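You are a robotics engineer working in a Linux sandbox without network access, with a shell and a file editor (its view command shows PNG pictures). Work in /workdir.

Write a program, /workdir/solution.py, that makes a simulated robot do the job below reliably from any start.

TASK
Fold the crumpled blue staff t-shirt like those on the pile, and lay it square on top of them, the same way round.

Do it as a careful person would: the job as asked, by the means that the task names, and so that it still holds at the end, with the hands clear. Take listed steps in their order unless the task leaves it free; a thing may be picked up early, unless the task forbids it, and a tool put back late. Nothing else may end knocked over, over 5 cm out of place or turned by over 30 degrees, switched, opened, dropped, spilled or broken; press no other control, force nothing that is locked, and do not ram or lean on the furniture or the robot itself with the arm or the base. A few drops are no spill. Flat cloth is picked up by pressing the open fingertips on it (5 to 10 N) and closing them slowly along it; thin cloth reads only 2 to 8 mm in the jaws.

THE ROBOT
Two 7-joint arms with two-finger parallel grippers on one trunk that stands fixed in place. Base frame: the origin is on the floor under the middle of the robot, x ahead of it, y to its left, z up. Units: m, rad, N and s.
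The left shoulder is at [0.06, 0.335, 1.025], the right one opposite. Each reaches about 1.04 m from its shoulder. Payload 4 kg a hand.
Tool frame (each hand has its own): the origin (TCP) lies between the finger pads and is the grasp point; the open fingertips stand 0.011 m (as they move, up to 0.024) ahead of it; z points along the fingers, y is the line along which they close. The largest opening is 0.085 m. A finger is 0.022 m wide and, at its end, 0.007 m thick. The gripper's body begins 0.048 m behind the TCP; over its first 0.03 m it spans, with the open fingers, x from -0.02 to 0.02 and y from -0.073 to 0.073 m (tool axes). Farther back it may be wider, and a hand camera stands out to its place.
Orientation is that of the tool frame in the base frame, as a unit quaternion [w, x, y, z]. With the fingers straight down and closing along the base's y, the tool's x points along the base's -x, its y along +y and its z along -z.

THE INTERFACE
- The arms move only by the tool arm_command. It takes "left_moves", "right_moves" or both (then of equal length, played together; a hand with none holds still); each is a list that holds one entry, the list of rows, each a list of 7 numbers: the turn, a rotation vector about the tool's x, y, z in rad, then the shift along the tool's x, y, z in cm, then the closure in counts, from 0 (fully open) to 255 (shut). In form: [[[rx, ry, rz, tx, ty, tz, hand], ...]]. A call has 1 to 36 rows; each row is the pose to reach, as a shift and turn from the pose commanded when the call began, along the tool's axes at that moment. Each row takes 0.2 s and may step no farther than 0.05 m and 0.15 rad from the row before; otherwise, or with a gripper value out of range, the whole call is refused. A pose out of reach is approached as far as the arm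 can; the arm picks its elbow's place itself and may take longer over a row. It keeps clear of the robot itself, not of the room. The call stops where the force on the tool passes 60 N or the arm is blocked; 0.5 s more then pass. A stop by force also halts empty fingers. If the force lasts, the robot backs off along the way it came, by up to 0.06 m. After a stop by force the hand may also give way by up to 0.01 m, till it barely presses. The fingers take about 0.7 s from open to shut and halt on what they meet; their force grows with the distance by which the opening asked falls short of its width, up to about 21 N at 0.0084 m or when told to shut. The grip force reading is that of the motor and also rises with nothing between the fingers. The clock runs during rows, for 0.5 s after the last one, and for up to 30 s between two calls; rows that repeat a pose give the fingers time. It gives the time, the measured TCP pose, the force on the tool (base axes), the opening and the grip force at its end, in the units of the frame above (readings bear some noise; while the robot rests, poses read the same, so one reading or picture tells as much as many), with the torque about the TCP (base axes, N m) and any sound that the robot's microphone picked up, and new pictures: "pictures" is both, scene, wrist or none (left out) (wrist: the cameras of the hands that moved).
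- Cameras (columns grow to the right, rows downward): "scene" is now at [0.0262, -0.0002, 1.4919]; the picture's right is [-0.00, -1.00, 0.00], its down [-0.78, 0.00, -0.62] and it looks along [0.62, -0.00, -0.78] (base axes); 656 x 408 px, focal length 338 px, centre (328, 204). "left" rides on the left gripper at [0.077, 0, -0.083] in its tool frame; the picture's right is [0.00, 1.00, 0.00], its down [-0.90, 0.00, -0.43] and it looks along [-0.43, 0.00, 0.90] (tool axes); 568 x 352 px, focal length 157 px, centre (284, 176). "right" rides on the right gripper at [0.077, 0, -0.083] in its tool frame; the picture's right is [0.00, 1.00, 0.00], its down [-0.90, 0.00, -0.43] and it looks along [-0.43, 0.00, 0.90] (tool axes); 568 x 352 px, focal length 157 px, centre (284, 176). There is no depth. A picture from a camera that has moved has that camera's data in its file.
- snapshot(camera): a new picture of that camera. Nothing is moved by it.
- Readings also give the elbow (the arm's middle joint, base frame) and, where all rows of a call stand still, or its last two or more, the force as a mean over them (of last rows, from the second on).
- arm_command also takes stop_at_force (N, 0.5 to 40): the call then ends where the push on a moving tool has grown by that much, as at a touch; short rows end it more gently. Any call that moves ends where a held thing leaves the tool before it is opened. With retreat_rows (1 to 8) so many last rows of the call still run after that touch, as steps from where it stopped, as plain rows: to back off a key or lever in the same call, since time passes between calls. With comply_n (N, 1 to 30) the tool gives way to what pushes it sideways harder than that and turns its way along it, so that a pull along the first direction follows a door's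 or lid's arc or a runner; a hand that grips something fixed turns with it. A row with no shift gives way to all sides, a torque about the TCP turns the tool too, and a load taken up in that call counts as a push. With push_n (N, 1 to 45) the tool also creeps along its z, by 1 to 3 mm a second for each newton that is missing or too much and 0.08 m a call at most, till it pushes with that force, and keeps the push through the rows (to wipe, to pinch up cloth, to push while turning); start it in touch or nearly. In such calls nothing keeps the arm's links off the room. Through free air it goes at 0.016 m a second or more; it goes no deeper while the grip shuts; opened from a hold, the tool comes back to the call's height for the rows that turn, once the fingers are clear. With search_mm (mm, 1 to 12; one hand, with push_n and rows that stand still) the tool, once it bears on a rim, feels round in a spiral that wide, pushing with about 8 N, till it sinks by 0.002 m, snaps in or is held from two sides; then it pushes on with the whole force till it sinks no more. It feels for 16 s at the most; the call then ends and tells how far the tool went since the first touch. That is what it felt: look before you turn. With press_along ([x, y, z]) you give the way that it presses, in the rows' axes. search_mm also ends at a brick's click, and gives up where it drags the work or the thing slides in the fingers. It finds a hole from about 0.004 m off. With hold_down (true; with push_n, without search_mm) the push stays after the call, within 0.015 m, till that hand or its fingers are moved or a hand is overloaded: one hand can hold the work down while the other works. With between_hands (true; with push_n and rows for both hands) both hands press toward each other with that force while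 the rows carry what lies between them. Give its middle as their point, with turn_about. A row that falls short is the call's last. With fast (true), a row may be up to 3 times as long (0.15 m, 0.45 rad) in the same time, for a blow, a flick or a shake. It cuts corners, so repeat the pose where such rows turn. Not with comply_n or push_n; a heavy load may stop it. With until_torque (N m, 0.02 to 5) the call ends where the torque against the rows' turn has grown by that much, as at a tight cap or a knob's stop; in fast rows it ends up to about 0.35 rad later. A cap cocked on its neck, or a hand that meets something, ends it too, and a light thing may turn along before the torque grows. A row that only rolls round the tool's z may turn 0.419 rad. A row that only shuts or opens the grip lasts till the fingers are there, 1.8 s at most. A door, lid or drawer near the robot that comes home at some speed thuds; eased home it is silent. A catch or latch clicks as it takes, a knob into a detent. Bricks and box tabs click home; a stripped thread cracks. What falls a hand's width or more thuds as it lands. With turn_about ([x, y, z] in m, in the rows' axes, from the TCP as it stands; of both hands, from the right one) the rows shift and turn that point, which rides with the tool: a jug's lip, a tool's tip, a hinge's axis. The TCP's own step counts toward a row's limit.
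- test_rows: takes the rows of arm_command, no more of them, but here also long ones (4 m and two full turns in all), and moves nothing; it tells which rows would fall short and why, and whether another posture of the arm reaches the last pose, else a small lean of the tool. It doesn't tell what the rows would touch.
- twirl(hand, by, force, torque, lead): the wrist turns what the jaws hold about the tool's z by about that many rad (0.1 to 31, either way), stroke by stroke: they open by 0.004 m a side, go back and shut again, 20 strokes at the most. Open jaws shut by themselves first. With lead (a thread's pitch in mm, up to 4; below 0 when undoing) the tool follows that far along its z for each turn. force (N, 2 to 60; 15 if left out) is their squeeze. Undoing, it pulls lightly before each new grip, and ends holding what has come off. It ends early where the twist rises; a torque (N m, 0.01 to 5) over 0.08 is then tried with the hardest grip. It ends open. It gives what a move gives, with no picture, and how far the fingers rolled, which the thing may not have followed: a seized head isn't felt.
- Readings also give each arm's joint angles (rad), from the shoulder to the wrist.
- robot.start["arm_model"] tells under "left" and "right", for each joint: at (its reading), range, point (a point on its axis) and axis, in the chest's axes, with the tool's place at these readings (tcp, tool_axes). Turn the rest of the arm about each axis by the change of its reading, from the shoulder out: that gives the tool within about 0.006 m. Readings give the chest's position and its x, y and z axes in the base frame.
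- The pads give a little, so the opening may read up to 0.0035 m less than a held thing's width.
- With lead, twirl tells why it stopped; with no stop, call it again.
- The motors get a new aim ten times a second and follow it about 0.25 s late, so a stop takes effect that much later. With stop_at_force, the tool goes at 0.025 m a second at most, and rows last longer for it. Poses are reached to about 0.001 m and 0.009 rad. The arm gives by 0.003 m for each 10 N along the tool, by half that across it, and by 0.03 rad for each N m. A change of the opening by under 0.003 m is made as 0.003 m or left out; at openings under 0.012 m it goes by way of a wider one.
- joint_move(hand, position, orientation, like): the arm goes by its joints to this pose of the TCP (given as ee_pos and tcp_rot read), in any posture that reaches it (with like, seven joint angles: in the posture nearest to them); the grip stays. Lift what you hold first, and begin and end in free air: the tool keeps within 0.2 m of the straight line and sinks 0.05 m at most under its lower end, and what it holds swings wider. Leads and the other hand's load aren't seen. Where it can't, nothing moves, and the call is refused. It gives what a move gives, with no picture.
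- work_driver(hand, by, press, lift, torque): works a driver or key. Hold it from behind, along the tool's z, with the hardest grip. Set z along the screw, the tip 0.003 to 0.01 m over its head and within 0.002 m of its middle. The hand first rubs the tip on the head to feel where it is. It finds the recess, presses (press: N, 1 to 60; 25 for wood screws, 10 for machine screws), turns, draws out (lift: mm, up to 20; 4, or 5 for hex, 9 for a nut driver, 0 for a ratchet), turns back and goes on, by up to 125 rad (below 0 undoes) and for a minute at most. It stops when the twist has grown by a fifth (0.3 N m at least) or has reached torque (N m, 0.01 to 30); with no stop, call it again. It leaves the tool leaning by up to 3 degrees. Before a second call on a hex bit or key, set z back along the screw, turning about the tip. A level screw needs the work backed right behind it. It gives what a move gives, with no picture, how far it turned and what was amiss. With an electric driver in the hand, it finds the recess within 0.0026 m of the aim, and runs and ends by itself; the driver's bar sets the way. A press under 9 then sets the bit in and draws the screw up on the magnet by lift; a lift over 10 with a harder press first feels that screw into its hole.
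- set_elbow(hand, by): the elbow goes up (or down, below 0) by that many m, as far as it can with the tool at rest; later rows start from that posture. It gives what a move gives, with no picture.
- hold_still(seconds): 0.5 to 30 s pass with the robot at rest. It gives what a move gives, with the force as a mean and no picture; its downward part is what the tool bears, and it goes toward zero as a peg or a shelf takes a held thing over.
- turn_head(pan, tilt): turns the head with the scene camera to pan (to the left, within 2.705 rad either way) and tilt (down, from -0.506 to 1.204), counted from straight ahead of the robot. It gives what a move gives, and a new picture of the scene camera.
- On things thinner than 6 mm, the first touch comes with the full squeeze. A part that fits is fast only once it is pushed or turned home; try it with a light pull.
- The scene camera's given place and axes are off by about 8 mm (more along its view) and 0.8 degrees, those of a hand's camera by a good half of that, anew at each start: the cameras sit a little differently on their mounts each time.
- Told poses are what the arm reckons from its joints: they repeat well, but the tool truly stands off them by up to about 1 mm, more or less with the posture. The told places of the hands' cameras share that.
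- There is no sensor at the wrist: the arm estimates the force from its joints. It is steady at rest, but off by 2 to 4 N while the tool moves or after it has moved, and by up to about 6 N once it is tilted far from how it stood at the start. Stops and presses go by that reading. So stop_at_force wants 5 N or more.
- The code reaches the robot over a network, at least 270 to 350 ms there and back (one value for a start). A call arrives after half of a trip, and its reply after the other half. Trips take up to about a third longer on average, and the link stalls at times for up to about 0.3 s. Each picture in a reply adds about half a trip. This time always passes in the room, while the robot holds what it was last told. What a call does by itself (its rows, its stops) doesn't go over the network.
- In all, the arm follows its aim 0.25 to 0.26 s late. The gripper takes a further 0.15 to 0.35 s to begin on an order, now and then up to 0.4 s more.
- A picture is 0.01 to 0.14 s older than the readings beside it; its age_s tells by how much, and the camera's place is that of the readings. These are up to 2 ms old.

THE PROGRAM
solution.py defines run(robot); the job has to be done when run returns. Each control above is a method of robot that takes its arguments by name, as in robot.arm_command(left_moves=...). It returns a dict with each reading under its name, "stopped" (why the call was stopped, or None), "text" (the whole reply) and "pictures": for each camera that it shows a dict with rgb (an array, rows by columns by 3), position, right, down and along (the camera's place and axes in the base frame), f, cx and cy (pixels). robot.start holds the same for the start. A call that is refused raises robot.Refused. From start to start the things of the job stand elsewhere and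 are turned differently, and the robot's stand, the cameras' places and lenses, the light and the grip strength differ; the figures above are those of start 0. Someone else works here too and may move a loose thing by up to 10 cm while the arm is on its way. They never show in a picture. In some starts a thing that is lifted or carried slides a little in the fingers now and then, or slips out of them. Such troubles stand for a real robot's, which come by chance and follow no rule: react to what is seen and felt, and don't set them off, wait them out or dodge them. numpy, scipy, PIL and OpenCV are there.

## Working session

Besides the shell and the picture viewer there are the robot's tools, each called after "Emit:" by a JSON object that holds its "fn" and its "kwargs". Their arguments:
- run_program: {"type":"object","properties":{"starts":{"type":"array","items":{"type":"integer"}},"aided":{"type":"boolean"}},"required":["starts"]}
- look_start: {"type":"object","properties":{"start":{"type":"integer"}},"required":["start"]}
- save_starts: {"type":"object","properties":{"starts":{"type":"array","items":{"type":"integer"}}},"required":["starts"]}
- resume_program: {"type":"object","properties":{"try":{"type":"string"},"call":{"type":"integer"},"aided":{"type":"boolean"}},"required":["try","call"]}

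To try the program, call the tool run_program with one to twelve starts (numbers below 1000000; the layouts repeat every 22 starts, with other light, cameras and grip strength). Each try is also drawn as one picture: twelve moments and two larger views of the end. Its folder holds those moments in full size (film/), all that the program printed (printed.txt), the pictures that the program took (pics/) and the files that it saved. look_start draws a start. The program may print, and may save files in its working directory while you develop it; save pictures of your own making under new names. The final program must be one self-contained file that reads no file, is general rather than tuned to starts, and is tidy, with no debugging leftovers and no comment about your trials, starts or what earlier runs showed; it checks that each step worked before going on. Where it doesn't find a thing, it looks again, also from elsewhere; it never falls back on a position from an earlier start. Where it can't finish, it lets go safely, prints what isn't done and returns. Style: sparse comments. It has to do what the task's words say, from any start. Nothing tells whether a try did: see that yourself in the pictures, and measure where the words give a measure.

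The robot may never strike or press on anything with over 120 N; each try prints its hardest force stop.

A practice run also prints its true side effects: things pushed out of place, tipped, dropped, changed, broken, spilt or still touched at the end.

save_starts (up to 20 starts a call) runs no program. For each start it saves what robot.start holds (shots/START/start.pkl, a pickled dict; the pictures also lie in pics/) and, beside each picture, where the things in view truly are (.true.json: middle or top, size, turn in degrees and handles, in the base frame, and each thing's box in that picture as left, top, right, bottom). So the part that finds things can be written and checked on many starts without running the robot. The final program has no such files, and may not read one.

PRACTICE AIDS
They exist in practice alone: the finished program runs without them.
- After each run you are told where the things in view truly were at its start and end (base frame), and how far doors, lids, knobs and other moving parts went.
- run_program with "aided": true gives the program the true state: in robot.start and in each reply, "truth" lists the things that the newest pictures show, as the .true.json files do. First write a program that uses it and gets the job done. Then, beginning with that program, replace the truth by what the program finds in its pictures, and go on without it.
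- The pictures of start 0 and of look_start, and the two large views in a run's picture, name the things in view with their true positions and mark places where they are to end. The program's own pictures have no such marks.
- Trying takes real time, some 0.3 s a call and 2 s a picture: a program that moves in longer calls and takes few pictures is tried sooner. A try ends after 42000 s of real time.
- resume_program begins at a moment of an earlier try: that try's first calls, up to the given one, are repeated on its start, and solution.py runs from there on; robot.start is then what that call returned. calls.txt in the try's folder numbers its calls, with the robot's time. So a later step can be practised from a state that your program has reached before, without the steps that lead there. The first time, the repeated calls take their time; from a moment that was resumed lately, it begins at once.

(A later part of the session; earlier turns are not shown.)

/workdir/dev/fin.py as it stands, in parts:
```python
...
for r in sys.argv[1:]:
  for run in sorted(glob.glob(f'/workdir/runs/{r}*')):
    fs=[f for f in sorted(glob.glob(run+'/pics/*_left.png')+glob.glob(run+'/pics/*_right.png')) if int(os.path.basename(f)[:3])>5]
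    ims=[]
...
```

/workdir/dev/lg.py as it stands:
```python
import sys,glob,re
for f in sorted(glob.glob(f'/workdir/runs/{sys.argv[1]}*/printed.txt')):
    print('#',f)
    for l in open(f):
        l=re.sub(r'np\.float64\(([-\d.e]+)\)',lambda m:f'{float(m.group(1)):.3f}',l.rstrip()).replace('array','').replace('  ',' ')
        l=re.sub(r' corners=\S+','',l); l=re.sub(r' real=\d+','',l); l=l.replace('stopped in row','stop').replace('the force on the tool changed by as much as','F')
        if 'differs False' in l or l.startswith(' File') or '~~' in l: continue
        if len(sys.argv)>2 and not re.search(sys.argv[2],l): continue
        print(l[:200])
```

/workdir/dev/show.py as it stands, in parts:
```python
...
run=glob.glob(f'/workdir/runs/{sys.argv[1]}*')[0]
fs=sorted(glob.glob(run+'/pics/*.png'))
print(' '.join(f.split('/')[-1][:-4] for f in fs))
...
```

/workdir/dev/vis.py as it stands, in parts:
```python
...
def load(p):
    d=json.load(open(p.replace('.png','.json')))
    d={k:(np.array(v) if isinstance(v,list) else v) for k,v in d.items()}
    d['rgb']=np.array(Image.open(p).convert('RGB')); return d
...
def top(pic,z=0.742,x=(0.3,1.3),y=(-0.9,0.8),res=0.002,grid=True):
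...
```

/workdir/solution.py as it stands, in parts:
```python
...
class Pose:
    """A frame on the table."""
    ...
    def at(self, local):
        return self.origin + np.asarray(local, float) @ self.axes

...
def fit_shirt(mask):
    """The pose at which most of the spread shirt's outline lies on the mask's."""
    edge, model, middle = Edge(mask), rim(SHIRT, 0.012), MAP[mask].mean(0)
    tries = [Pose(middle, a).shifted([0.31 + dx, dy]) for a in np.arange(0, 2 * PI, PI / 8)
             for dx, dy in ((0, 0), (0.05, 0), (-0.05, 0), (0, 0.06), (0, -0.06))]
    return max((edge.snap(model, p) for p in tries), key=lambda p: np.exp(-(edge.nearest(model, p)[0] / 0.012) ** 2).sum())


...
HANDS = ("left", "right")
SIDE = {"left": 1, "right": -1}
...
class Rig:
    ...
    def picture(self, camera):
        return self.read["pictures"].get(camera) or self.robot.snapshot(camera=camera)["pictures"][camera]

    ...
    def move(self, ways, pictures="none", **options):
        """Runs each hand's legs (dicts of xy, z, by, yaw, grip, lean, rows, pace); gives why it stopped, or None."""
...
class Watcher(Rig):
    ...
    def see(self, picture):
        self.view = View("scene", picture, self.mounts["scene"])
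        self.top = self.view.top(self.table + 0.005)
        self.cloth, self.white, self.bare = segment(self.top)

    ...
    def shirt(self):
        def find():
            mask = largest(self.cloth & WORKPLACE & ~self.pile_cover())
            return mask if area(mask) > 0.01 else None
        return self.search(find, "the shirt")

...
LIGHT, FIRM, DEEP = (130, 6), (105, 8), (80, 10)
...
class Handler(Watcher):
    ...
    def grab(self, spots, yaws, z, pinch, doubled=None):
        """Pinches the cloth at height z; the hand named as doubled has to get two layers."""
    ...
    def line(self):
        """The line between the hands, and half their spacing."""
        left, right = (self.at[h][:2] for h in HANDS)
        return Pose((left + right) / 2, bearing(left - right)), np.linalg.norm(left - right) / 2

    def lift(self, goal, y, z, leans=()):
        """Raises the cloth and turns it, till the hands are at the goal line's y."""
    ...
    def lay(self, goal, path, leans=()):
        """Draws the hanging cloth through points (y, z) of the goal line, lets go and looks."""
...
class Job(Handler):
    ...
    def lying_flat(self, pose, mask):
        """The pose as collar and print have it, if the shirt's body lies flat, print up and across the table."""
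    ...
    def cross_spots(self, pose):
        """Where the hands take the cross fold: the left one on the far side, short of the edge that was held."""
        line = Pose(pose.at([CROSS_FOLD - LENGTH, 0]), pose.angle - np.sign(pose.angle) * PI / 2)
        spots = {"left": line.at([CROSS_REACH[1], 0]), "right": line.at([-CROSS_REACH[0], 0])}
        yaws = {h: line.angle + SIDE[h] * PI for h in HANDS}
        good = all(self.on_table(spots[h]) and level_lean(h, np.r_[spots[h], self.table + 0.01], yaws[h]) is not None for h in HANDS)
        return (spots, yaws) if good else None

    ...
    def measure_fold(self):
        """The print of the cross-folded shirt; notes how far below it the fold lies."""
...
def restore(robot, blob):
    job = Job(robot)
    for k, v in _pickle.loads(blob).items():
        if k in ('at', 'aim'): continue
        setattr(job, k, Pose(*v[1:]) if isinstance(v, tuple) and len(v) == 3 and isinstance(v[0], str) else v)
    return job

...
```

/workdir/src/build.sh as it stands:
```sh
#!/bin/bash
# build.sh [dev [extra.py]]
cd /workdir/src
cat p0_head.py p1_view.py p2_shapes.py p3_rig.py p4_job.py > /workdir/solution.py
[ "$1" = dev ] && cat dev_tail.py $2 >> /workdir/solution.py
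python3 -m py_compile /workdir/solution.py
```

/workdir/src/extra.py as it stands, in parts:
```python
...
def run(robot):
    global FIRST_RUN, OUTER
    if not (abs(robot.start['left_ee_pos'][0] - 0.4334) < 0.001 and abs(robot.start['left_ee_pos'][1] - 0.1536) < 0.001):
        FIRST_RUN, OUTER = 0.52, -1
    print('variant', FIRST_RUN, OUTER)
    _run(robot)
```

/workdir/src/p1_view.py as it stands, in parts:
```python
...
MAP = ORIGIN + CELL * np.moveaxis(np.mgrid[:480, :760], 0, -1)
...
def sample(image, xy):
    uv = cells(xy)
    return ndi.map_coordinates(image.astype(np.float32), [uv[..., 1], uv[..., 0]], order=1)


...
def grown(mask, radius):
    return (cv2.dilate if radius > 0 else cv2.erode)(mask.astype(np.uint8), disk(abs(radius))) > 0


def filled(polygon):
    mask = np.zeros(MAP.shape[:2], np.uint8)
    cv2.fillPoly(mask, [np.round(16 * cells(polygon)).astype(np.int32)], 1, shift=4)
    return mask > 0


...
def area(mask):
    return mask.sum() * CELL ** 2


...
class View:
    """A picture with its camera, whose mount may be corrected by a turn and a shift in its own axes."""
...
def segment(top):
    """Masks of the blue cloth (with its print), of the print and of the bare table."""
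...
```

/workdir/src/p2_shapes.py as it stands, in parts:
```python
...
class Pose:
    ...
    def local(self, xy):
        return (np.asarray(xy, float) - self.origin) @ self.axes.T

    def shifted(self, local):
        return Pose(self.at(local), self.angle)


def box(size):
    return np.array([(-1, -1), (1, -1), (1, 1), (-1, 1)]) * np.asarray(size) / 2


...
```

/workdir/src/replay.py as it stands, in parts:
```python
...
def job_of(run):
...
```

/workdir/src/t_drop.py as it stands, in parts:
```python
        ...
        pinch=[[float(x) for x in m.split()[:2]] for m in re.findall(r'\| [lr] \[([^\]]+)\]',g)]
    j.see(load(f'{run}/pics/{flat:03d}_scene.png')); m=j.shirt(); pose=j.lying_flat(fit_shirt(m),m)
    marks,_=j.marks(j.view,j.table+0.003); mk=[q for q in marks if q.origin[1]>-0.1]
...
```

View /workdir/pics/t.png

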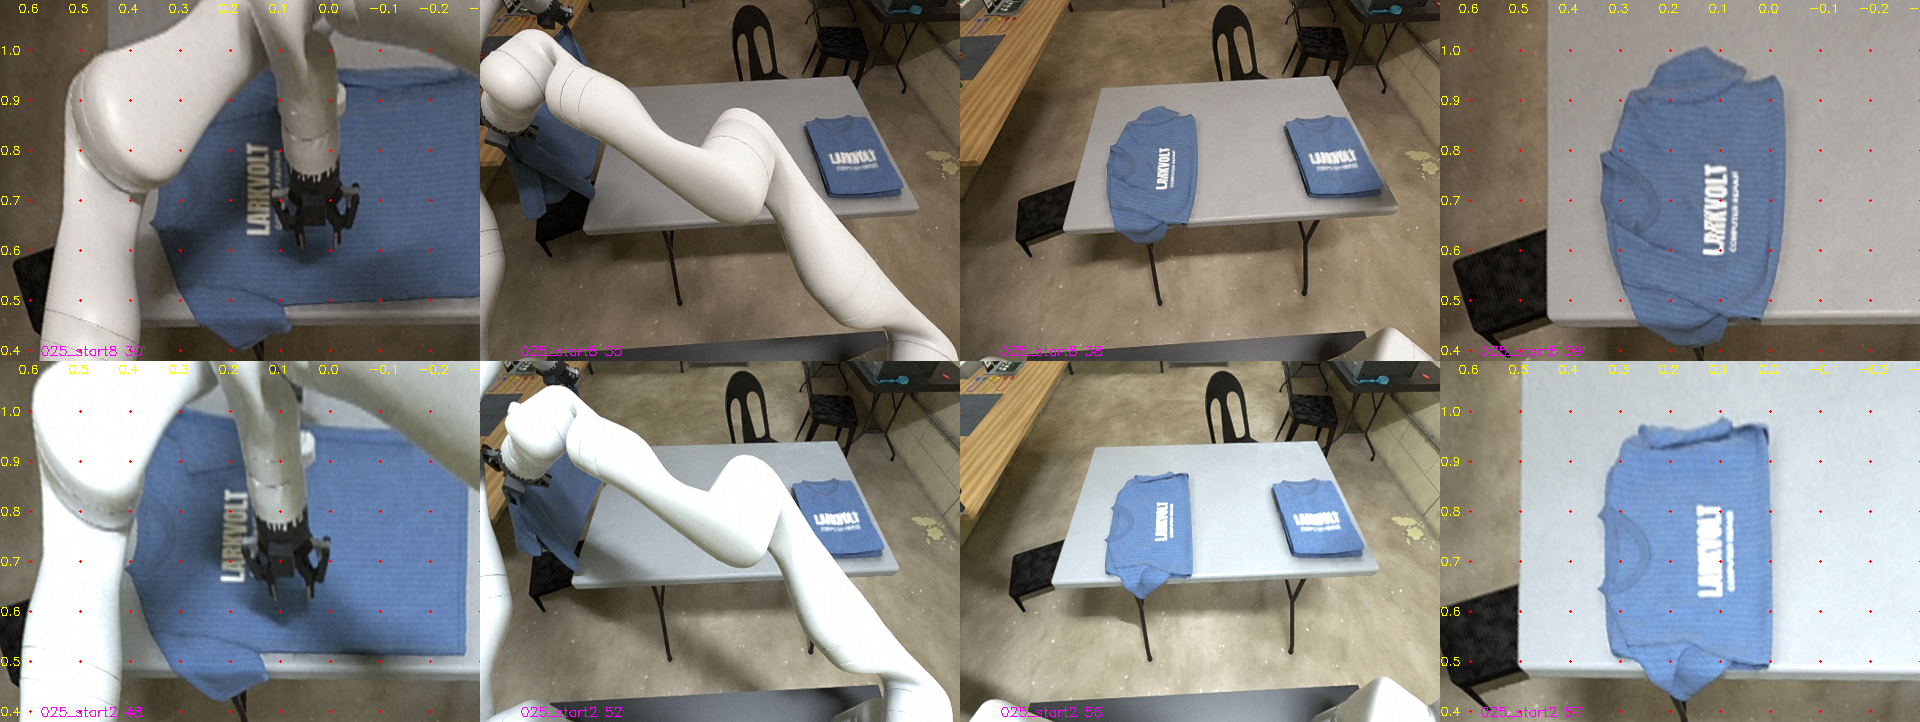

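```bash
cd /workdir; sed -n 26,34p runs/025_start8/calls.txt | cut -c1-160; ls runs/025_start8/*.pkl runs/025_start8/*/*.pkl 2>/dev/null; cat src/extra.py | head -30; ls src dev; tail -5 runs/025_start2/printed.txt | cut -c1-400; python3 dev/lg.py 025_start2 | tail -8;  python3 dev/lg.py 023 'top_z' | cut -c1-60
```

```text
26 113.5 s arm_command
27 118.6 s arm_command
28 121.4 s arm_command
29 125.3 s arm_command
30 126.6 s arm_command
31 132.7 s arm_command
32 137.3 s arm_command
33 139.2 s arm_command
34 140.7 s arm_command
runs/025_start8/state_132.7.pkl
runs/025_start8/state_151.4.pkl
runs/025_start8/state_190.6.pkl
runs/025_start8/state_225.3.pkl
runs/025_start8/state_25.5.pkl
runs/025_start8/state_272.0.pkl
runs/025_start8/state_293.3.pkl
runs/025_start8/state_300.4.pkl
runs/025_start8/state_61.4.pkl
runs/025_start8/state_94.8.pkl

_run = run
def run(robot):
    global FIRST_RUN, OUTER
    if not (abs(robot.start['left_ee_pos'][0] - 0.4334) < 0.001 and abs(robot.start['left_ee_pos'][1] - 0.1536) < 0.001):
        FIRST_RUN, OUTER = 0.52, -1
    print('variant', FIRST_RUN, OUTER)
    _run(robot)
dev:
base.py
chain.py
chain2.py
chain3.py
chain4.py
chain5.py
e1.py
e10.py
e11.py
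e12.py
e13.py
e14.py
e2.py
e3.py
e4.py
e5.py
e6.py
e7.py
e8.py
e9.py
fin.py
lg.py
mock.py
mont.py
p4_021.py
show.py
sol_023.py
sol_024.py
sol_025.py
sw.py
tops.py
vis.py

src:
build.sh
cal.pkl
dev_tail.py
extra.py
hdr.py
p0_head.py
p1_view.py
p2_shapes.py
p3_rig.py
p4_job.py
replay.py
t_cal.py
t_drop.py
t_heap.py
t_insp.py
t_meas.py
t_mock.py
t_pile.py
t_seg.py
t_shapes.py
t_states.py
t_wrist.py
      corners=[[0.861,-0.638,0.794],[0.839,-0.356,0.801],[0.524,-0.382,0.812],[0.542,-0.649,0.814]] top_z=0.82 own_corners=[[0.826,-0.46,0.781],[0.838,-0.535,0.781],[0.717,-0.461,0.78],[0.736,-0.534,0.788]] lies_open=0.29 neck=[0.866,-0.506,0.783]
      pile [0.709, -0.504, 0.769] -87.0
[closeups] t=339.1 real=3015  | r [ 0.42  -0.68   1.049] e=1/4 F=[ 1. -0.  0.] g=85.1 | l [ 0.708 -0.098  0.948] e=2/7 F=[ 0. -2.  1.] g=85.1
[closeups] t=341.9 real=3016  | l [ 0.708 -0.1    0.799] e=1/6 F=[ 1. -2.  1.] g=85.1
Done: the shirt lies folded on the pile.
 == mark (([ 0.655, -0.503]), 2.700)
 == inspect None ((([0.052, 0.001]), -0.300), (([ 0.708, -0.5 ]), 2.400))
[look] t=333.9 | l [0.48 0.621 1.05 ] e=1/9 F=[ 1. -1. -1.] g=41.3 | r [ 0.421 -0.68  1.05 ] e=2/4 F=[-1. -0. -0.] g=85.1
   top_z=0.82 own_corners=[[0.826,-0.46,0.781],[0.838,-0.535,0.781],[0.717,-0.461,0.78],[0.736,-0.534,0.788]] lies_open=0.29 neck=[0.866,-0.506,0.783]
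   pile [0.709, -0.504, 0.769] -87.0
[closeups] t=339.1 | r [ 0.42 -0.68  1.049] e=1/4 F=[ 1. -0. 0.] g=85.1 | l [ 0.708 -0.098 0.948] e=2/7 F=[ 0. -2. 1.] g=85.1
[closeups] t=341.9 | l [ 0.708 -0.1  0.799] e=1/6 F=[ 1. -2. 1.] g=85.1
Done: the shirt lies folded on the pile.
# /workdir/runs/023_start0/printed.txt
   top_z=0.801 own_corners=[[0.542,-0.045,0.742],[0.545,-0.0
   top_z=0.78 own_corners=[[1.037,-0.071,0.759],[0.696,-0.25
   top_z=0.778 own_corners=[[0.476,-0.31,0.741],[0.817,-0.24
   top_z=0.768 own_corners=[[0.918,-0.26,0.747],[0.515,-0.24
   top_z=0.77 own_corners=[[0.495,-0.243,0.742],[0.913,-0.25
   top_z=0.78 own_corners=[[0.487,0.322,0.742],[0.907,0.296,
   top_z=0.78 own_corners=[[0.487,0.322,0.742],[0.907,0.296,
   top_z=0.796 own_corners=[[0.834,0.28,0.742],[0.825,-0.01,
   top_z=0.811 own_corners=[[0.832,0.007,0.742],[0.836,-0.24
   top_z=0.818 own_corners=[[0.822,-0.137,0.781],[0.834,-0.2
   top_z=0.818 own_corners=[[0.834,-0.455,0.781],[0.842,-0.5
# /workdir/runs/023_start5/printed.txt
   top_z=0.801 own_corners=[[0.603,-0.049,0.742],[0.611,-0.0
   top_z=0.775 own_corners=[[0.962,-0.067,0.75],[0.637,-0.27
   top_z=0.763 own_corners=[[0.493,-0.26,0.742],[0.919,-0.26
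   top_z=0.763 own_corners=[[0.493,-0.26,0.742],[0.939,-0.26
   top_z=0.782 own_corners=[[0.479,0.323,0.741],[0.936,0.293
   top_z=0.782 own_corners=[[0.479,0.323,0.741],[0.936,0.293
   top_z=0.804 own_corners=[[0.83,0.288,0.741],[0.81,-0.033,
   top_z=0.81 own_corners=[[0.81,-0.019,0.743],[0.807,-0.215
   top_z=0.819 own_corners=[[0.817,-0.103,0.781],[0.809,-0.2
   top_z=0.82 own_corners=[[0.831,-0.428,0.781],[0.816,-0.52
   top_z=0.82 own_corners=[[0.831,-0.428,0.781],[0.816,-0.52
```

```bash
cd /workdir; sed -n 20,27p runs/025_start8/calls.txt | cut -c1-160; 
cat > dev/mkx.py <<'EOF'
"""mkx.py state.pkl body.py -> builds solution.py that restores the job and runs body(job, robot)"""
import sys,subprocess
blob=open(sys.argv[1],'rb').read()
src=open(sys.argv[2]).read()
open('/workdir/src/extra.py','w').write(f"\nBLOB = {blob!r}\n{src}\ndef run(robot):\n    job = restore(robot, BLOB)\n    job.see(job.picture('scene'))\n    body(job, robot)\n")
subprocess.run(['./build.sh','dev','extra.py'],cwd='/workdir/src',check=True)
EOF
cat > dev/x1.py <<'EOF'
def body(job, robot):
    mask = job.shirt(); pose = job.lying_flat(fit_shirt(mask), mask)
    job.grab(*job.cross_spots(pose), job.table, FIRM)
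    way, z = 1, job.table
    goal = Pose((job.near_edge + 0.025 + job.line()[1], 0.035), 0)
    job.lift(goal, 0.45, z + 0.385)
    job.move({h: [dict(by=(SIDE[h] * 0.005, 0, 0), pace=0.005), dict(rows=3)] for h in HANDS}, 'both')
    job.lay(goal, [(way * y, z + h) for y, h in ((0.45, 0.37), (0.33, 0.295), (0.05, 0.048), (0, 0.021))])
    job.expected = goal.at([0, way * 0.12])
    job.measure_fold()
EOF
python3 dev/mkx.py runs/025_start8/state_94.8.pkl dev/x1.py
```

```text
20 81.8 s arm_command
21 87.2 s arm_command
22 88.5 s arm_command
23 94.8 s arm_command
24 103.3 s arm_command
25 105.9 s arm_command
26 113.5 s arm_command
27 118.6 s arm_command
```

Emit:
{"fn": "resume_program", "kwargs": {"try": "025_start8", "call": 23, "aided": true}}

```text
start 8: the program ran to its end; ended at 141 s after 11 calls; force stops 0; side effects: none; picture: runs/026_start8/film.png
truly, at the start (base frame, m): blue staff t-shirt middle [0.645, -0.013, 0.761], its own corners (two of the hem, then the upper outer ends) [[0.56, -0.115, 0.742], [0.564, -0.148, 0.742], [0.524, 0.089, 0.742], [0.606, 0.212, 0.747]], the middle of its top edge [0.737, 0.15, 0.745], 27% lying open
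truly, at the end (base frame, m): blue staff t-shirt middle [0.699, 0.161, 0.746], its own corners (two of the hem, then the upper outer ends) [[0.522, 0.255, 0.741], [0.907, 0.247, 0.741], [0.949, 0.199, 0.741], [0.483, 0.2, 0.637]], the middle of its top edge [0.716, 0.342, 0.752], 46% lying open; folded blue t-shirt middle [0.71, -0.554, 0.769], turned -89.0 degrees; folded blue t-shirt middle [0.716, -0.562, 0.749], turned -91.0 degrees
  == lying_flat (array([0.748, 0.369]), np.float64(90.6)) 
  == cross_spots ({'left': array([0.941, 0.029]), 'right': array([0.553, 0.025])}, {'left': np.float64(3.151274256780738), 'right': np.float64(-3.1319110503988483)}) 
[grab] t=102.9 real=631  | l [0.941 0.029 0.841] e=0/5 F=[ 1. -0. -1.] g=48.5 | r [0.555 0.025 0.839] e=3/10 F=[2. 0. 0.] g=50.8
  == differs False 
[grab] t=106.1 real=649  | l [0.94  0.028 0.756] e=1/4 F=[ 1. -1. -1.] g=48.5 | r [0.554 0.026 0.751] e=1/6 F=[ 1.  0. -0.] g=47.9
[grab] t=113.2 real=746  | l [0.948 0.028 0.756] e=0/14 F=[ 0. -1.  9.] g=4.4 | r [0.552 0.028 0.75 ] e=0/9 F=[ 1. -0.  8.] g=2.4
      SAID right hand out of reach, approached as far as the arm can: row 15 (row 15: the arm would meet the other arm; short by 0.004 m and 0.017 rad) left joints allow a turn about the tool's z of: [0.698, -2.967] right joints allow a turn about the tool's z of: [0.524, -0.175]
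[lift] t=119.5 real=843  | l [0.909 0.486 1.126] e=1/5 F=[ 1.  0. -3.] g=4.1 | r [0.502 0.486 1.127] e=2/10 F=[1. 1. 0.] g=2.4
[body] t=122.3 real=882  | l [0.914 0.485 1.126] e=0/3 F=[-1.  1. -0.] g=4.1 | r [0.496 0.486 1.127] e=2/9 F=[ 2.  0. -1.] g=2.4
[lay] t=126.6 real=941  | l [0.915 0.087 0.788] e=4/8 F=[-2. -1. -2.] g=4.1 | r [0.5   0.087 0.79 ] e=2/10 F=[ 2. -1.  2.] g=2.4
[lay] t=128.6 real=973  | l [0.911 0.035 0.763] e=1/8 F=[0. 1. 2.] g=4.1 | r [0.501 0.035 0.76 ] e=2/7 F=[2. 1. 1.] g=2.4
[look] t=134.5 real=1004  | l [0.478 0.617 1.05 ] e=4/5 F=[-0.  1.  1.] g=42.0 | r [ 0.423 -0.681  1.048] e=4/7 F=[ 2. -1. -0.] g=41.7
      corners=[[0.929,0.009,0.756],[0.961,0.251,0.755],[0.472,0.265,0.738],[0.471,0.006,0.756]] top_z=0.777 own_corners=[[0.522,0.255,0.741],[0.907,0.247,0.741],[0.949,0.199,0.741],[0.483,0.2,0.637]] lies_open=0.46 neck=[0.716,0.342,0.752]
      pile [0.71, -0.554, 0.769] -89.0
      pile [0.716, -0.562, 0.749] -91.0
[mark] t=138.8 real=1007  | l [0.65  0.156 1.029] e=2/5 F=[ 0. -0. -2.] g=85.2
[mark] t=140.4 real=1008  | l [0.61  0.117 1.029] e=2/9 F=[ 1.  1. -1.] g=85.2
  == mark (array([0.661, 0.115]), np.float64(92.6)) 
  == measure_fold (array([0.661, 0.115]), np.float64(92.6)) 0.124
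```

```bash
cd /workdir; ls runs/026_start8/pics | grep png | tr '\n' ' '; cat > dev/xv.py <<'EOF'
"""xv.py run...: per run the hang (scene, left, right) and the last overhead look"""
import sys,glob,os
from vis import *
rows=[]
for r in sys.argv[1:]:
    run=glob.glob(f'/workdir/runs/{r}*')[0]
    fs=sorted(glob.glob(run+'/pics/*.png'))
    L=[f for f in fs if f.endswith('left.png')]; R=[f for f in fs if f.endswith('right.png')]
    hang=[f for f in R if not os.path.basename(f).startswith('000')][0][:-9]
    ims=[cv2.resize(load(hang+'scene.png')['rgb'][:300,:240],(320,400))]
    for h in ('left','right'): ims.append(cv2.resize(load(hang+h+'.png')['rgb'][:,90:478],(440,400)))
    p=load(L[-1]); ims.append(top(p,z=0.75,x=(0.42,1.02),y=(-0.15,0.45),res=0.6/400)[:400,:400])
    t=np.ascontiguousarray(np.hstack([np.pad(i,((0,400-i.shape[0]),(0,0),(0,0))) for i in ims])); cv2.putText(t,r,(10,390),0,0.6,(255,0,255),2); rows.append(t)
Image.fromarray(np.vstack(rows)).save('/workdir/pics/t.png')
EOF
cd dev; python3 xv.py 026
```

```text
035_scene.png 036_scene.png 040_scene.png 041_scene.png 042_left.png 042_right.png 042_scene.png 045_scene.png 046_left.png 047_left.png 
```

View /workdir/pics/t.png

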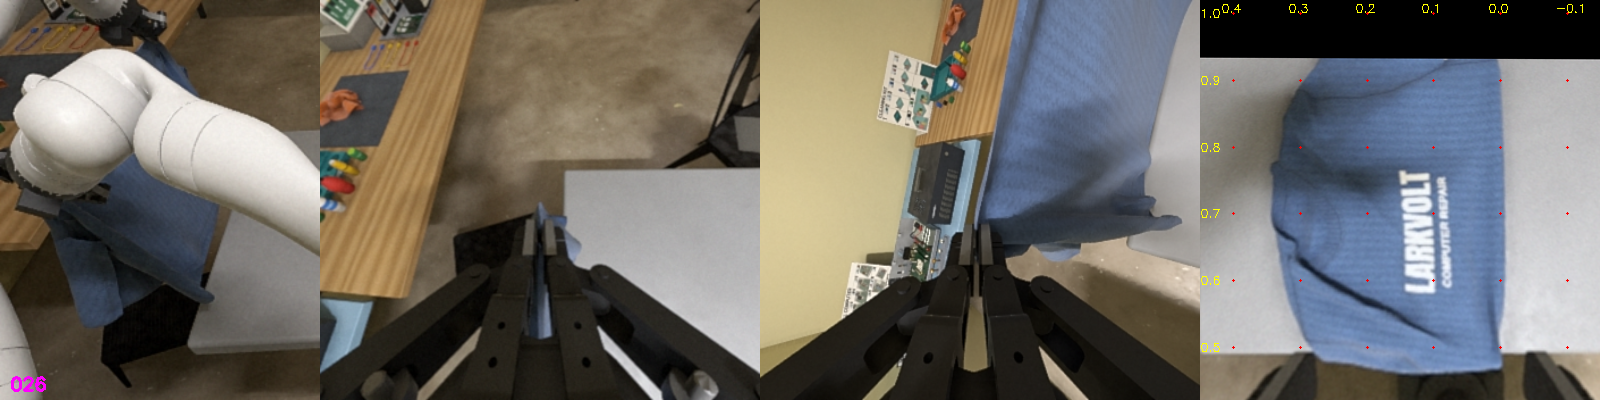

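```bash
cd /workdir; cat > dev/x1.py <<'EOF'
CROSS_REACH = (0.218, 0.19)
def body(job, robot):
    mask = job.shirt(); pose = job.lying_flat(fit_shirt(mask), mask)
    job.grab(*job.cross_spots(pose), job.table, FIRM)
    way, z = 1, job.table
    goal = Pose((job.near_edge - 0.025 + job.line()[1], 0.035), 0)
    job.lift(goal, 0.45, z + 0.385)
    job.move({h: [dict(by=(SIDE[h] * 0.005, 0, 0), pace=0.005), dict(rows=3)] for h in HANDS}, 'both')
    job.lay(goal, [(way * y, z + h) for y, h in ((0.45, 0.37), (0.33, 0.295), (0.05, 0.048), (0, 0.021))])
    job.expected = goal.at([0, way * 0.09])
    job.measure_fold()
EOF
python3 dev/mkx.py runs/025_start8/state_94.8.pkl dev/x1.py; sed -i 's/x=(0.42,1.02)/x=(0.38,0.98)/' dev/xv.py
```

```text
(no output)
```

Emit:
{"fn": "resume_program", "kwargs": {"try": "025_start8", "call": 23, "aided": true}}

```text
start 8: the program ran to its end; ended at 138 s after 10 calls; force stops 0; side effects: none; picture: runs/027_start8/film.png
truly, at the start (base frame, m): blue staff t-shirt middle [0.645, -0.013, 0.761], its own corners (two of the hem, then the upper outer ends) [[0.56, -0.115, 0.742], [0.564, -0.148, 0.742], [0.524, 0.089, 0.742], [0.606, 0.212, 0.747]], the middle of its top edge [0.737, 0.15, 0.745], 27% lying open
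truly, at the end (base frame, m): blue staff t-shirt middle [0.677, 0.169, 0.738], its own corners (two of the hem, then the upper outer ends) [[0.468, 0.33, 0.711], [0.851, 0.25, 0.741], [0.941, 0.21, 0.741], [0.467, 0.221, 0.601]], the middle of its top edge [0.684, 0.352, 0.742], 46% lying open; folded blue t-shirt middle [0.71, -0.554, 0.769], turned -89.0 degrees; folded blue t-shirt middle [0.716, -0.562, 0.749], turned -91.0 degrees
  == lying_flat (array([0.747, 0.369]), np.float64(90.5)) 
  == cross_spots ({'left': array([0.94 , 0.029]), 'right': array([0.532, 0.025])}, {'left': np.float64(3.150677527146536), 'right': np.float64(-3.13250778003305)}) 
[grab] t=102.8 real=34  | l [0.94  0.029 0.841] e=0/4 F=[ 1.  0. -1.] g=48.5 | r [0.534 0.025 0.839] e=2/7 F=[ 1. -0.  0.] g=50.8
  == differs False 
[grab] t=105.3 real=45  | l [0.94  0.028 0.756] e=1/2 F=[ 0. -1. -1.] g=48.5 | r [0.533 0.026 0.75 ] e=0/1 F=[ 1. -0.  0.] g=47.9
[grab] t=112.4 real=146  | l [0.949 0.028 0.756] e=0/14 F=[-0. -1.  8.] g=4.4 | r [0.532 0.026 0.751] e=0/9 F=[ 2. -0.  7.] g=2.7
      SAID right hand out of reach, approached as far as the arm can: row 14 (row 14: the arm would meet the other arm; short by 0.022 m and 0.052 rad) left joints allow a turn about the tool's z of: [3.142, -2.967] right joints allow a turn about the tool's z of: [2.094, -0.349]
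[lift] t=118.4 real=225  | l [0.879 0.485 1.126] e=1/7 F=[ 0.  1. -1.] g=4.4 | r [0.453 0.485 1.125] e=1/7 F=[ 2. -0. -1.] g=2.4
[body] t=121.0 real=256  | l [0.883 0.486 1.126] e=1/4 F=[-2.  1. -1.] g=4.4 | r [0.449 0.485 1.126] e=1/5 F=[ 2. -0. -1.] g=2.4
[lay] t=126.0 real=314  | l [0.883 0.086 0.789] e=2/3 F=[ 0. -0.  0.] g=4.4 | r [0.449 0.085 0.79 ] e=1/7 F=[2. 0. 1.] g=2.4
[lay] t=127.4 real=332  | l [0.883 0.036 0.763] e=3/9 F=[-1.  1.  4.] g=4.4 | r [0.449 0.034 0.764] e=3/7 F=[2. 0. 1.] g=2.4
[look] t=133.3 real=363  | l [0.48  0.619 1.047] e=3/6 F=[-1.  1. -1.] g=41.1 | r [ 0.419 -0.679  1.052] e=3/6 F=[ 1. -0.  0.] g=41.7
      corners=[[0.902,0.01,0.752],[0.953,0.25,0.764],[0.468,0.33,0.711],[0.447,0.015,0.704]] top_z=0.776 own_corners=[[0.468,0.33,0.711],[0.851,0.25,0.741],[0.941,0.21,0.741],[0.467,0.221,0.601]] lies_open=0.46 neck=[0.684,0.352,0.742]
      pile [0.71, -0.554, 0.769] -89.0
      pile [0.716, -0.562, 0.749] -91.0
[mark] t=137.8 real=366  | l [0.608 0.125 1.032] e=2/4 F=[ 2. -0. -1.] g=85.2
  == mark (array([0.651, 0.134]), np.float64(90.3)) 
  == measure_fold (array([0.651, 0.134]), np.float64(90.3)) 0.128
```

```bash
cd /workdir/dev; python3 xv.py 026 027
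```

```text
(no output)
```

View /workdir/pics/t.png

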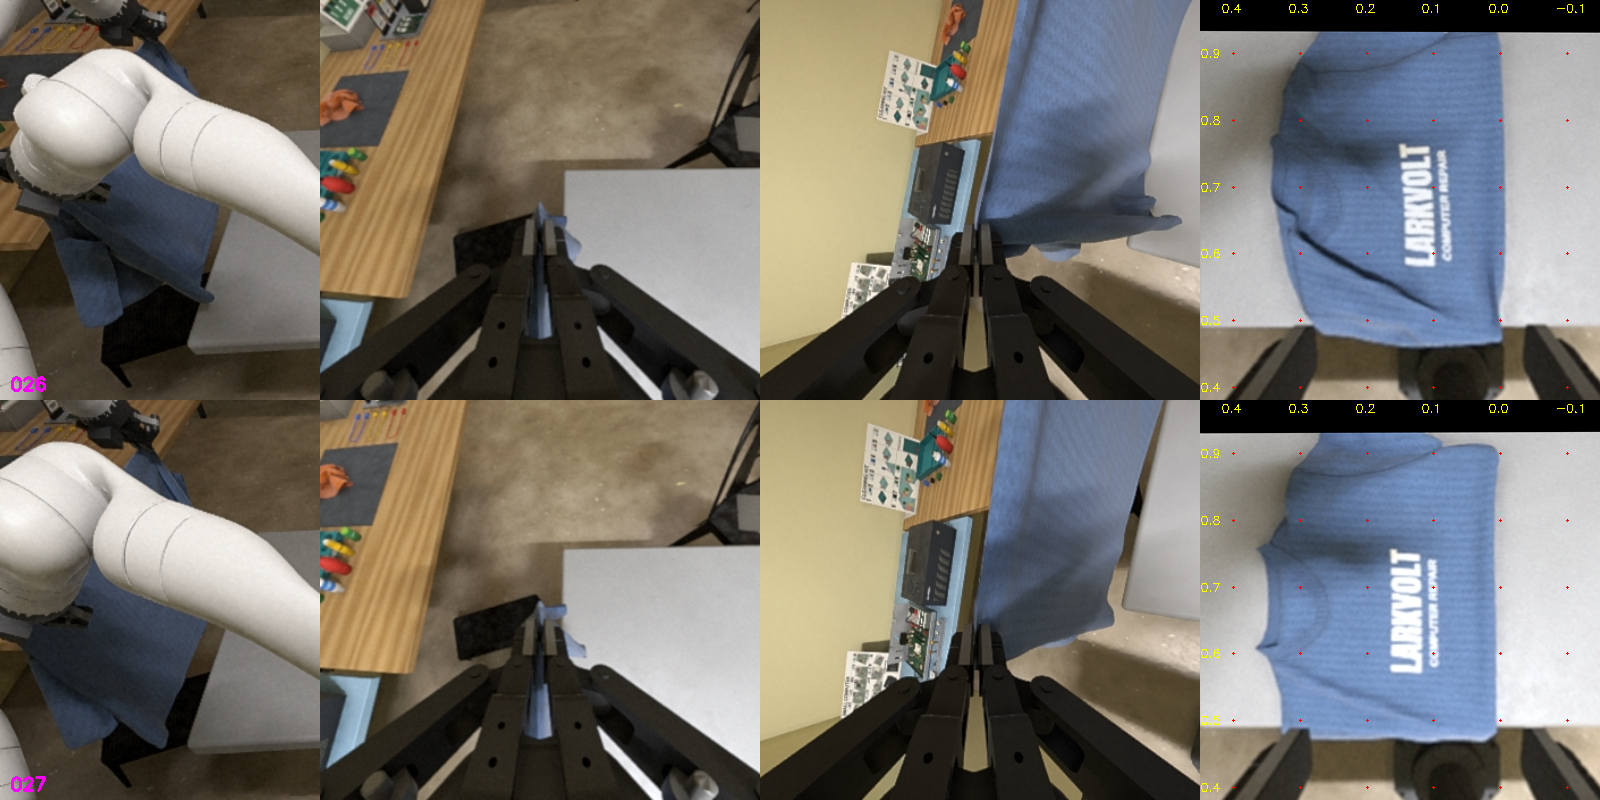

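```bash
cd /workdir/src; cat replay.py | head -60; cat t_insp.py; cat ../dev/vis.py
```

```text
"""replay.py run:pic,pic ... : what the spreading step decides on saved pictures"""
import sys,glob,os,pickle; sys.path.insert(0,'/workdir/dev')
from vis import load, Image
src=''.join(open(f'/workdir/src/{f}.py').read() for f in ('p0_head','p1_view','p2_shapes','p3_rig','p4_job'))
exec(src)
np.set_printoptions(suppress=True,precision=3,linewidth=200)
def job_of(run):
    j=Job.__new__(Job)
    fs=sorted(glob.glob(run+'/**/state_*.pkl',recursive=True),key=lambda f:float(f.split('state_')[-1][:-4]))
    if fs:
        for k,v in pickle.load(open(fs[0],'rb')).items():
            setattr(j,k,Pose(*v[1:]) if isinstance(v,tuple) and len(v)==3 and isinstance(v[0],str) else v)
    else:
        s=int(run.split('start')[-1]); j.mounts=pickle.load(open('/workdir/src/cal.pkl','rb'))[s][1]
        j.table,j.print_z,j.pile_top,j.near_edge,j.left_edge=0.74,0.775,0.779,0.48,0.508; j.pile=Pose((0.71,-0.504),0.02)
    j.tried=[]; return j
if __name__=='__main__':
    ims=[]
    for a in sys.argv[1:]:
        r,ps=a.split(':'); run=glob.glob(f'/workdir/runs/{r}*')[0]; j=job_of(run)
        for p in ps.split(','):
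            j.see(load(f'{run}/pics/{int(p):03d}_scene.png')); m=j.shirt(); pose=fit_shirt(m); e=Edge(m); model=rim(SHIRT); ok=e.matches(model,pose,0.016)
            side=j.side_spots(pose,m) if area(m)>0.2 else None
            try: hold=side or j.corner_spots(m)
            except Mishap: hold=({},{})
            flat=j.lying_flat(pose,m)
            if flat and j.cross_spots(flat): hold=j.cross_spots(flat); pose=flat; ok=e.matches(model,pose,0.016)
            txt=f"{r} {p} fit={ok.mean():.2f} A={area(m):.2f} w={1e4*area(j.white&m):.0f} {'FLAT' if flat else ''} {'side' if side else 'corner'}"
            print(txt,pose.origin,round(np.degrees(pose.angle)),hold[0])
            im=j.top.clip(0,255).astype(np.uint8); C=lambda q:tuple(np.round(cells(q)).astype(int).tolist())
            for q,k in zip(pose.at(model[0]),ok): cv2.circle(im,C(q),0,(0,255,0) if k else (255,0,0),-1)
            for h,q in hold[0].items(): cv2.circle(im,C(q),4,(255,255,0) if h=='left' else (255,0,255),2)
            im=np.ascontiguousarray(im[65:400,230:660][::-1,::-1]); cv2.putText(im,txt,(3,12),0,0.42,(255,255,0),1); ims.append(im)
    while len(ims)%4: ims.append(ims[0]*0)
    Image.fromarray(np.vstack([np.hstack(ims[i:i+4]) for i in range(0,len(ims),4)])).save('/workdir/pics/t.png')
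import sys; sys.path.insert(0,'/workdir/src')
from replay import *
ims=[]
for r,p,st in (('023_start0','092_right','317.1'),('023_start0','098_right','317.1'),('023_start5',None,None),):
    run='/workdir/runs/'+r
    ps=[p] if p else [os.path.basename(f)[:-4] for f in sorted(glob.glob(run+'/pics/*_right.png'))[-2:]]
    for p in ps:
        j=job_of(run)
        fs=sorted(glob.glob(run+'/state_*.pkl'),key=lambda f:float(f.split('state_')[-1][:-4])); S=pickle.load(open(fs[-2],'rb'))
        pile=Pose(*S['pile'][1:]); j.fold_drop=S['fold_drop']
        v=View('right',load(f'{run}/pics/{p}.png'),j.mounts['right']); marks,cloth=j.marks(v,j.pile_top+0.025); mark=marks[0].shifted([0,0.004])
        if abs(mark.origin[1]-pile.origin[1])<0.1: under=Pose(mark.local(pile.origin),pile.angle-mark.angle)
        pile=Pose(mark.at(under.origin),mark.angle+under.angle)
        off=under.origin-[(PRINT_DROP-j.fold_drop)/2,0]
        print(r,p,off,under.angle,pile.origin,np.degrees(pile.angle),[round(1e4*area(cloth&filled(pile.at(box(FOLDED+0.12)))&~filled(pile.at(box(FOLDED+m)))),1) for m in (0,0.01,0.02,0.03,0.04,0.056)])
        im=v.top(j.pile_top+0.025).clip(0,255).astype(np.uint8); cv2.polylines(im,[np.round(cells(pile.at(box(FOLDED)))).astype(np.int32)],True,(255,0,0),1)
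        u,w=np.round(cells(pile.origin)).astype(int); ims.append(cv2.resize(im[w-105:w+105,u-85:u+85][::-1,::-1],None,fx=2.5,fy=2.5,interpolation=cv2.INTER_CUBIC))
Image.fromarray(np.hstack(ims)).save('/workdir/pics/t.png')
import numpy as np, cv2, json, pickle
from PIL import Image
def load(p):
    d=json.load(open(p.replace('.png','.json')))
    d={k:(np.array(v) if isinstance(v,list) else v) for k,v in d.items()}
    d['rgb']=np.array(Image.open(p).convert('RGB')); return d
def proj(pic,P):
    d=np.asarray(P,float)-pic['position']
    z=d@pic['along']
    return np.stack([pic['cx']+pic['f']*(d@pic['right'])/z,pic['cy']+pic['f']*(d@pic['down'])/z],-1)
def top(pic,z=0.742,x=(0.3,1.3),y=(-0.9,0.8),res=0.002,grid=True):
    xs=np.arange(x[1],x[0],-res); ys=np.arange(y[1],y[0],-res)
    X,Y=np.meshgrid(xs,ys,indexing='ij')
    uv=proj(pic,np.stack([X,Y,np.full_like(X,z)],-1)).astype(np.float32)
    im=cv2.remap(pic['rgb'],uv[...,0]-.5,uv[...,1]-.5,cv2.INTER_CUBIC)
    if grid:
        for gx in np.arange(np.ceil(x[0]*10)/10,x[1],0.1):
            r=int(round((x[1]-gx)/res))
            cv2.putText(im,f'{gx:.1f}',(0,r+4),0,0.4,(255,255,0),1)
            for gy in np.arange(np.ceil(y[0]*10)/10,y[1],0.1):
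                c=int(round((y[1]-gy)/res)); cv2.circle(im,(c,r),1,(255,0,0),-1)
        for gy in np.arange(np.ceil(y[0]*10)/10,y[1],0.1):
            c=int(round((y[1]-gy)/res)); cv2.putText(im,f'{gy:.1f}',(c-12,12),0,0.4,(255,255,0),1)
    return im
```

```bash
cd /workdir/src; cat > t_over.py <<'EOF'
"""overhead looks in the print's frame"""
import sys; sys.path.insert(0,'/workdir/src')
from replay import *
def looks(pats):
    out=[]
    for pat in pats:
      for run in sorted(glob.glob(f'/workdir/runs/{pat}*')):
        try: j=job_of(run)
        except Exception: j=None
        if not glob.glob(run+'/state_*.pkl'):
            j=job_of('/workdir/runs/025_start8'); j.mounts={h:np.zeros(6) for h in ('left','right','scene')}
        last=None
        for f in sorted(glob.glob(run+'/pics/*_left.png')+glob.glob(run+'/pics/*_right.png')):
            n=os.path.basename(f)[:-4]; h=n[4:]; p=load(f)
            if int(n[:3])<6 or p['along'][2]>-0.93: continue
            z=p['position'][2]-0.28-0.083   # roughly
            z=0.75 if z<0.775 else 0.795 if z<0.815 else 0.804
            v=View(h,p,j.mounts[h]); marks,cloth=j.marks(v,z)
            marks=[m for m in marks if np.linalg.norm(m.origin-p['position'][:2])<0.13]
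            if not marks: continue
            out.append((os.path.basename(run)+' '+n,v,z,marks[0].shifted([0,0.004]),cloth))
    return out
if __name__=='__main__':
    ims=[]
    for name,v,z,mark,cloth in looks(sys.argv[2:]):
        g=np.stack(np.meshgrid(np.arange(0.27,-0.17,-0.002),np.arange(0.2,-0.2,-0.002),indexing='ij'),-1)
        top=v.top(z); im=np.dstack([sample(top[...,c],mark.at(g)) for c in range(3)]).clip(0,255).astype(np.uint8)
        im=np.ascontiguousarray(im); cv2.putText(im,name.replace('start','s')+f' {z}',(2,12),0,0.36,(255,255,0),1); ims.append(im)
    c=int(sys.argv[1])
    while len(ims)%c: ims.append(ims[0]*0)
    Image.fromarray(np.vstack([np.hstack(ims[i:i+c]) for i in range(0,len(ims),c)])).save('/workdir/pics/t.png')
EOF
python3 t_over.py 9 023 024 025 026 027
```

```text
(no output)
```

View /workdir/pics/t.png

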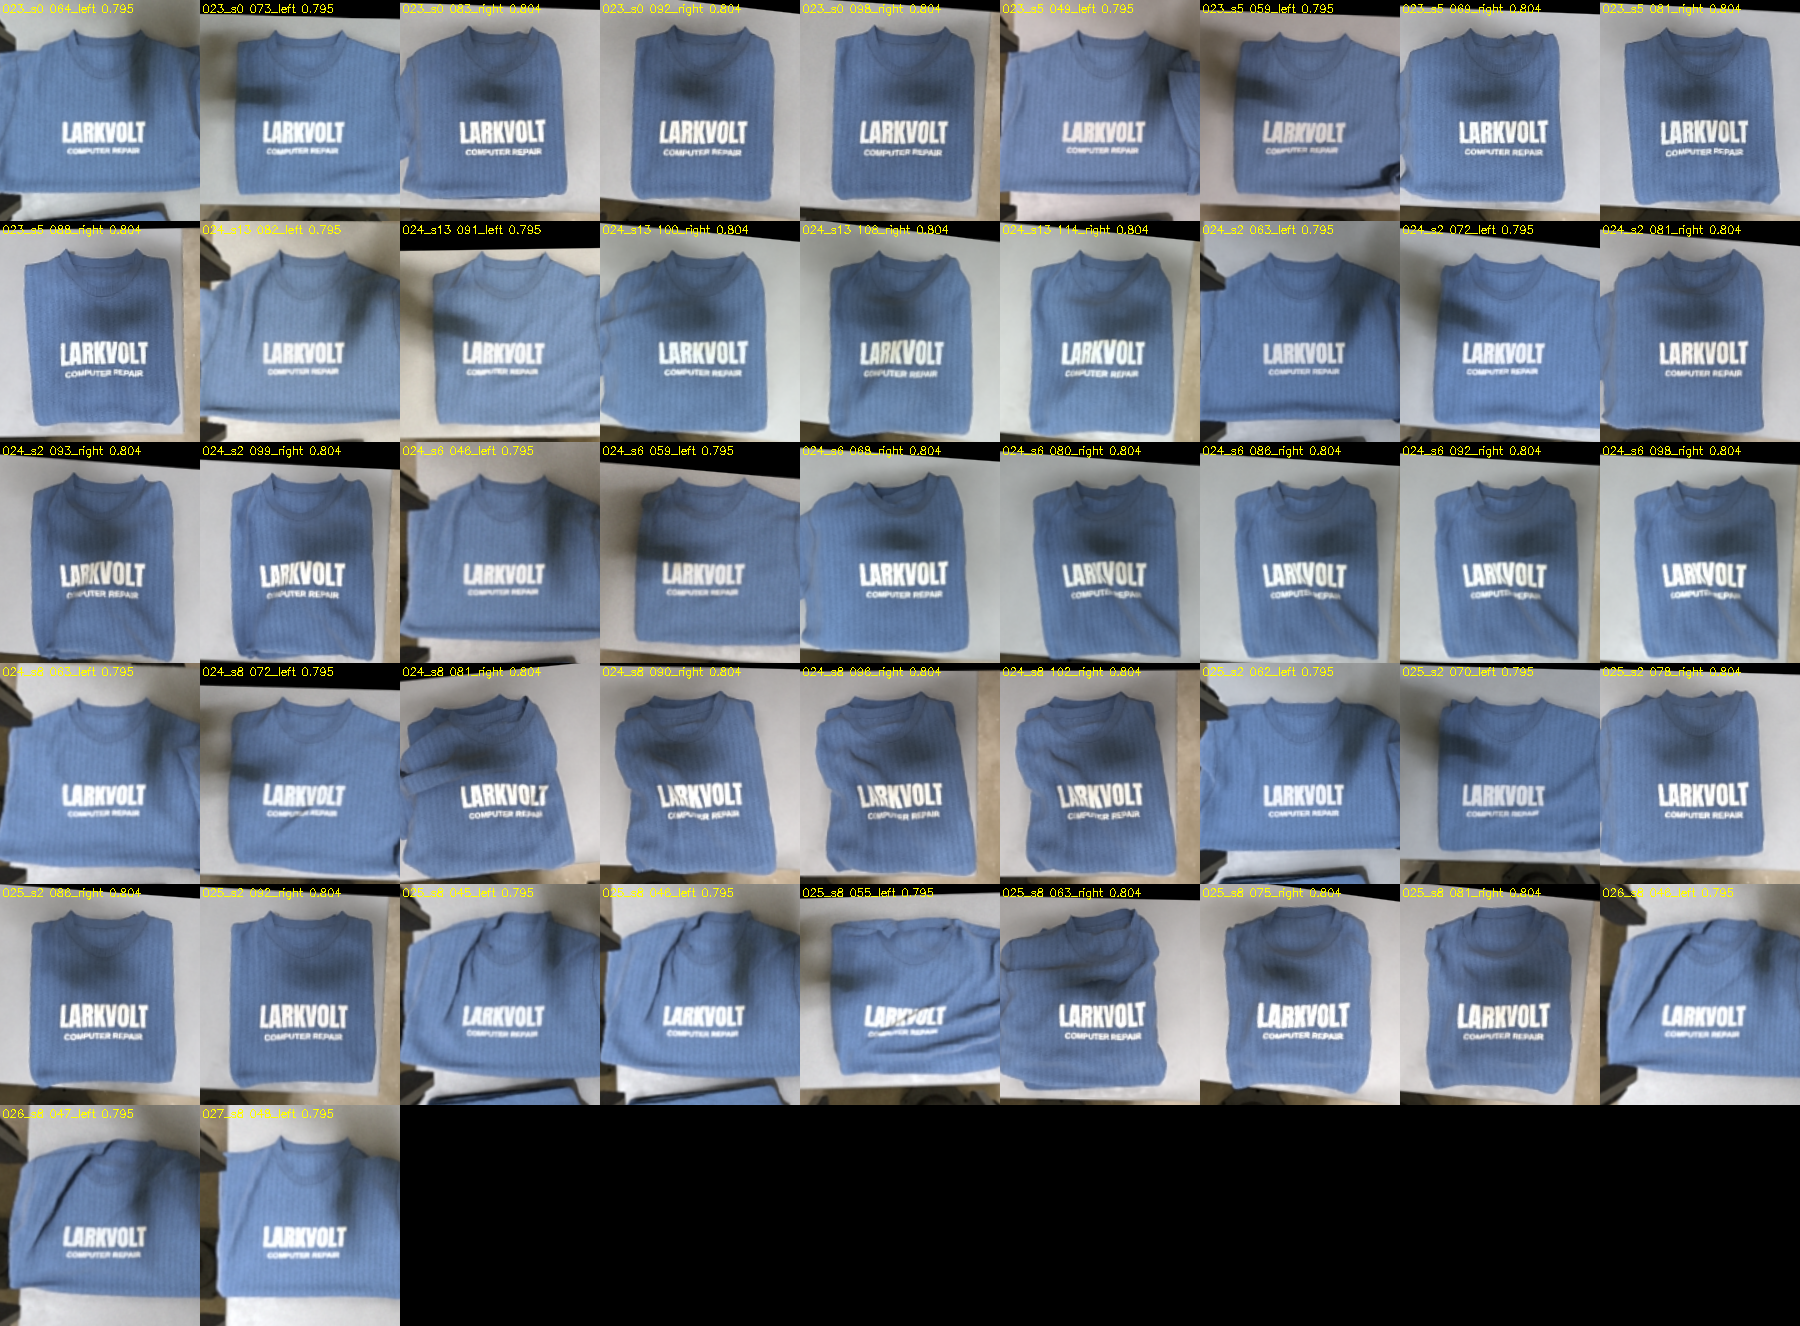

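```bash
cd /workdir/src; sed -i 's/z=p\[.position.\]\[2\]-0.28-0.083   # roughly/z=p["position"][2]/; s/z=0.75 if z<0.775 else 0.795 if z<0.815 else 0.804/z=0.75 if z<1.16 else 0.794 if z<1.194 else 0.804/' t_over.py; cat > t_crease.py <<'EOF'
from t_over import *
def ridges(top, s=1.8):
    shade=np.log(top[...,2]+10)
    a,b,c=(ndi.gaussian_filter(shade,s,order=o) for o in ((2,0),(0,2),(1,1)))
    return (abs(a+b)/2+np.hypot((a-b)/2,c))*s*s
ims=[]
for name,v,z,mark,cloth in looks(sys.argv[2:]):
    g=np.stack(np.meshgrid(np.arange(0.27,-0.17,-0.002),np.arange(0.2,-0.2,-0.002),indexing='ij'),-1)
    top=v.top(z); r=ridges(top); white=segment(top)[1]
    zone=filled(mark.at(box((0.30,0.24))+[0.045,0]))&~grown(white,0.014)&grown(cloth,-0.014)&~filled(mark.at(box((0.09,0.2))))
    zone&=np.linalg.norm(mark.local(MAP)-[0.215,0],axis=2)>0.1
    im=sample(r,mark.at(g))*255/0.05; zz=sample(zone,mark.at(g))>0.5
    im=np.dstack([im,im,im*zz+60*zz]).clip(0,255).astype(np.uint8)
    im=np.ascontiguousarray(im); cv2.putText(im,name.replace('start','s'),(2,12),0,0.36,(255,0,0),1)
    txt=f"{1e4*area(zone&(r>0.012)):.0f} {1e4*area(zone&(r>0.016)):.0f} {1e4*area(zone&(r>0.022)):.0f} m={1000*np.median(r[zone]):.1f}"
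    cv2.putText(im,txt,(2,215),0,0.45,(0,255,0),1); ims.append(im); print(name,round(v.position[2],3),txt)
c=int(sys.argv[1])
while len(ims)%c: ims.append(ims[0]*0)
Image.fromarray(np.vstack([np.hstack(ims[i:i+c]) for i in range(0,len(ims),c)])).save('/workdir/pics/t.png')
EOF
python3 t_crease.py 9 023 024 025 026 027 | head -8
```

```text
023_start0 064_left 1.15 135 69 30 m=9.5
023_start0 073_left 1.145 171 106 54 m=10.6
023_start0 083_right 1.185 161 94 44 m=10.6
023_start0 092_right 1.194 164 84 31 m=10.8
023_start0 098_right 1.193 160 88 31 m=10.4
023_start5 049_left 1.145 138 83 47 m=9.5
023_start5 059_left 1.145 181 108 52 m=11.1
023_start5 069_right 1.183 175 99 35 m=11.7
```

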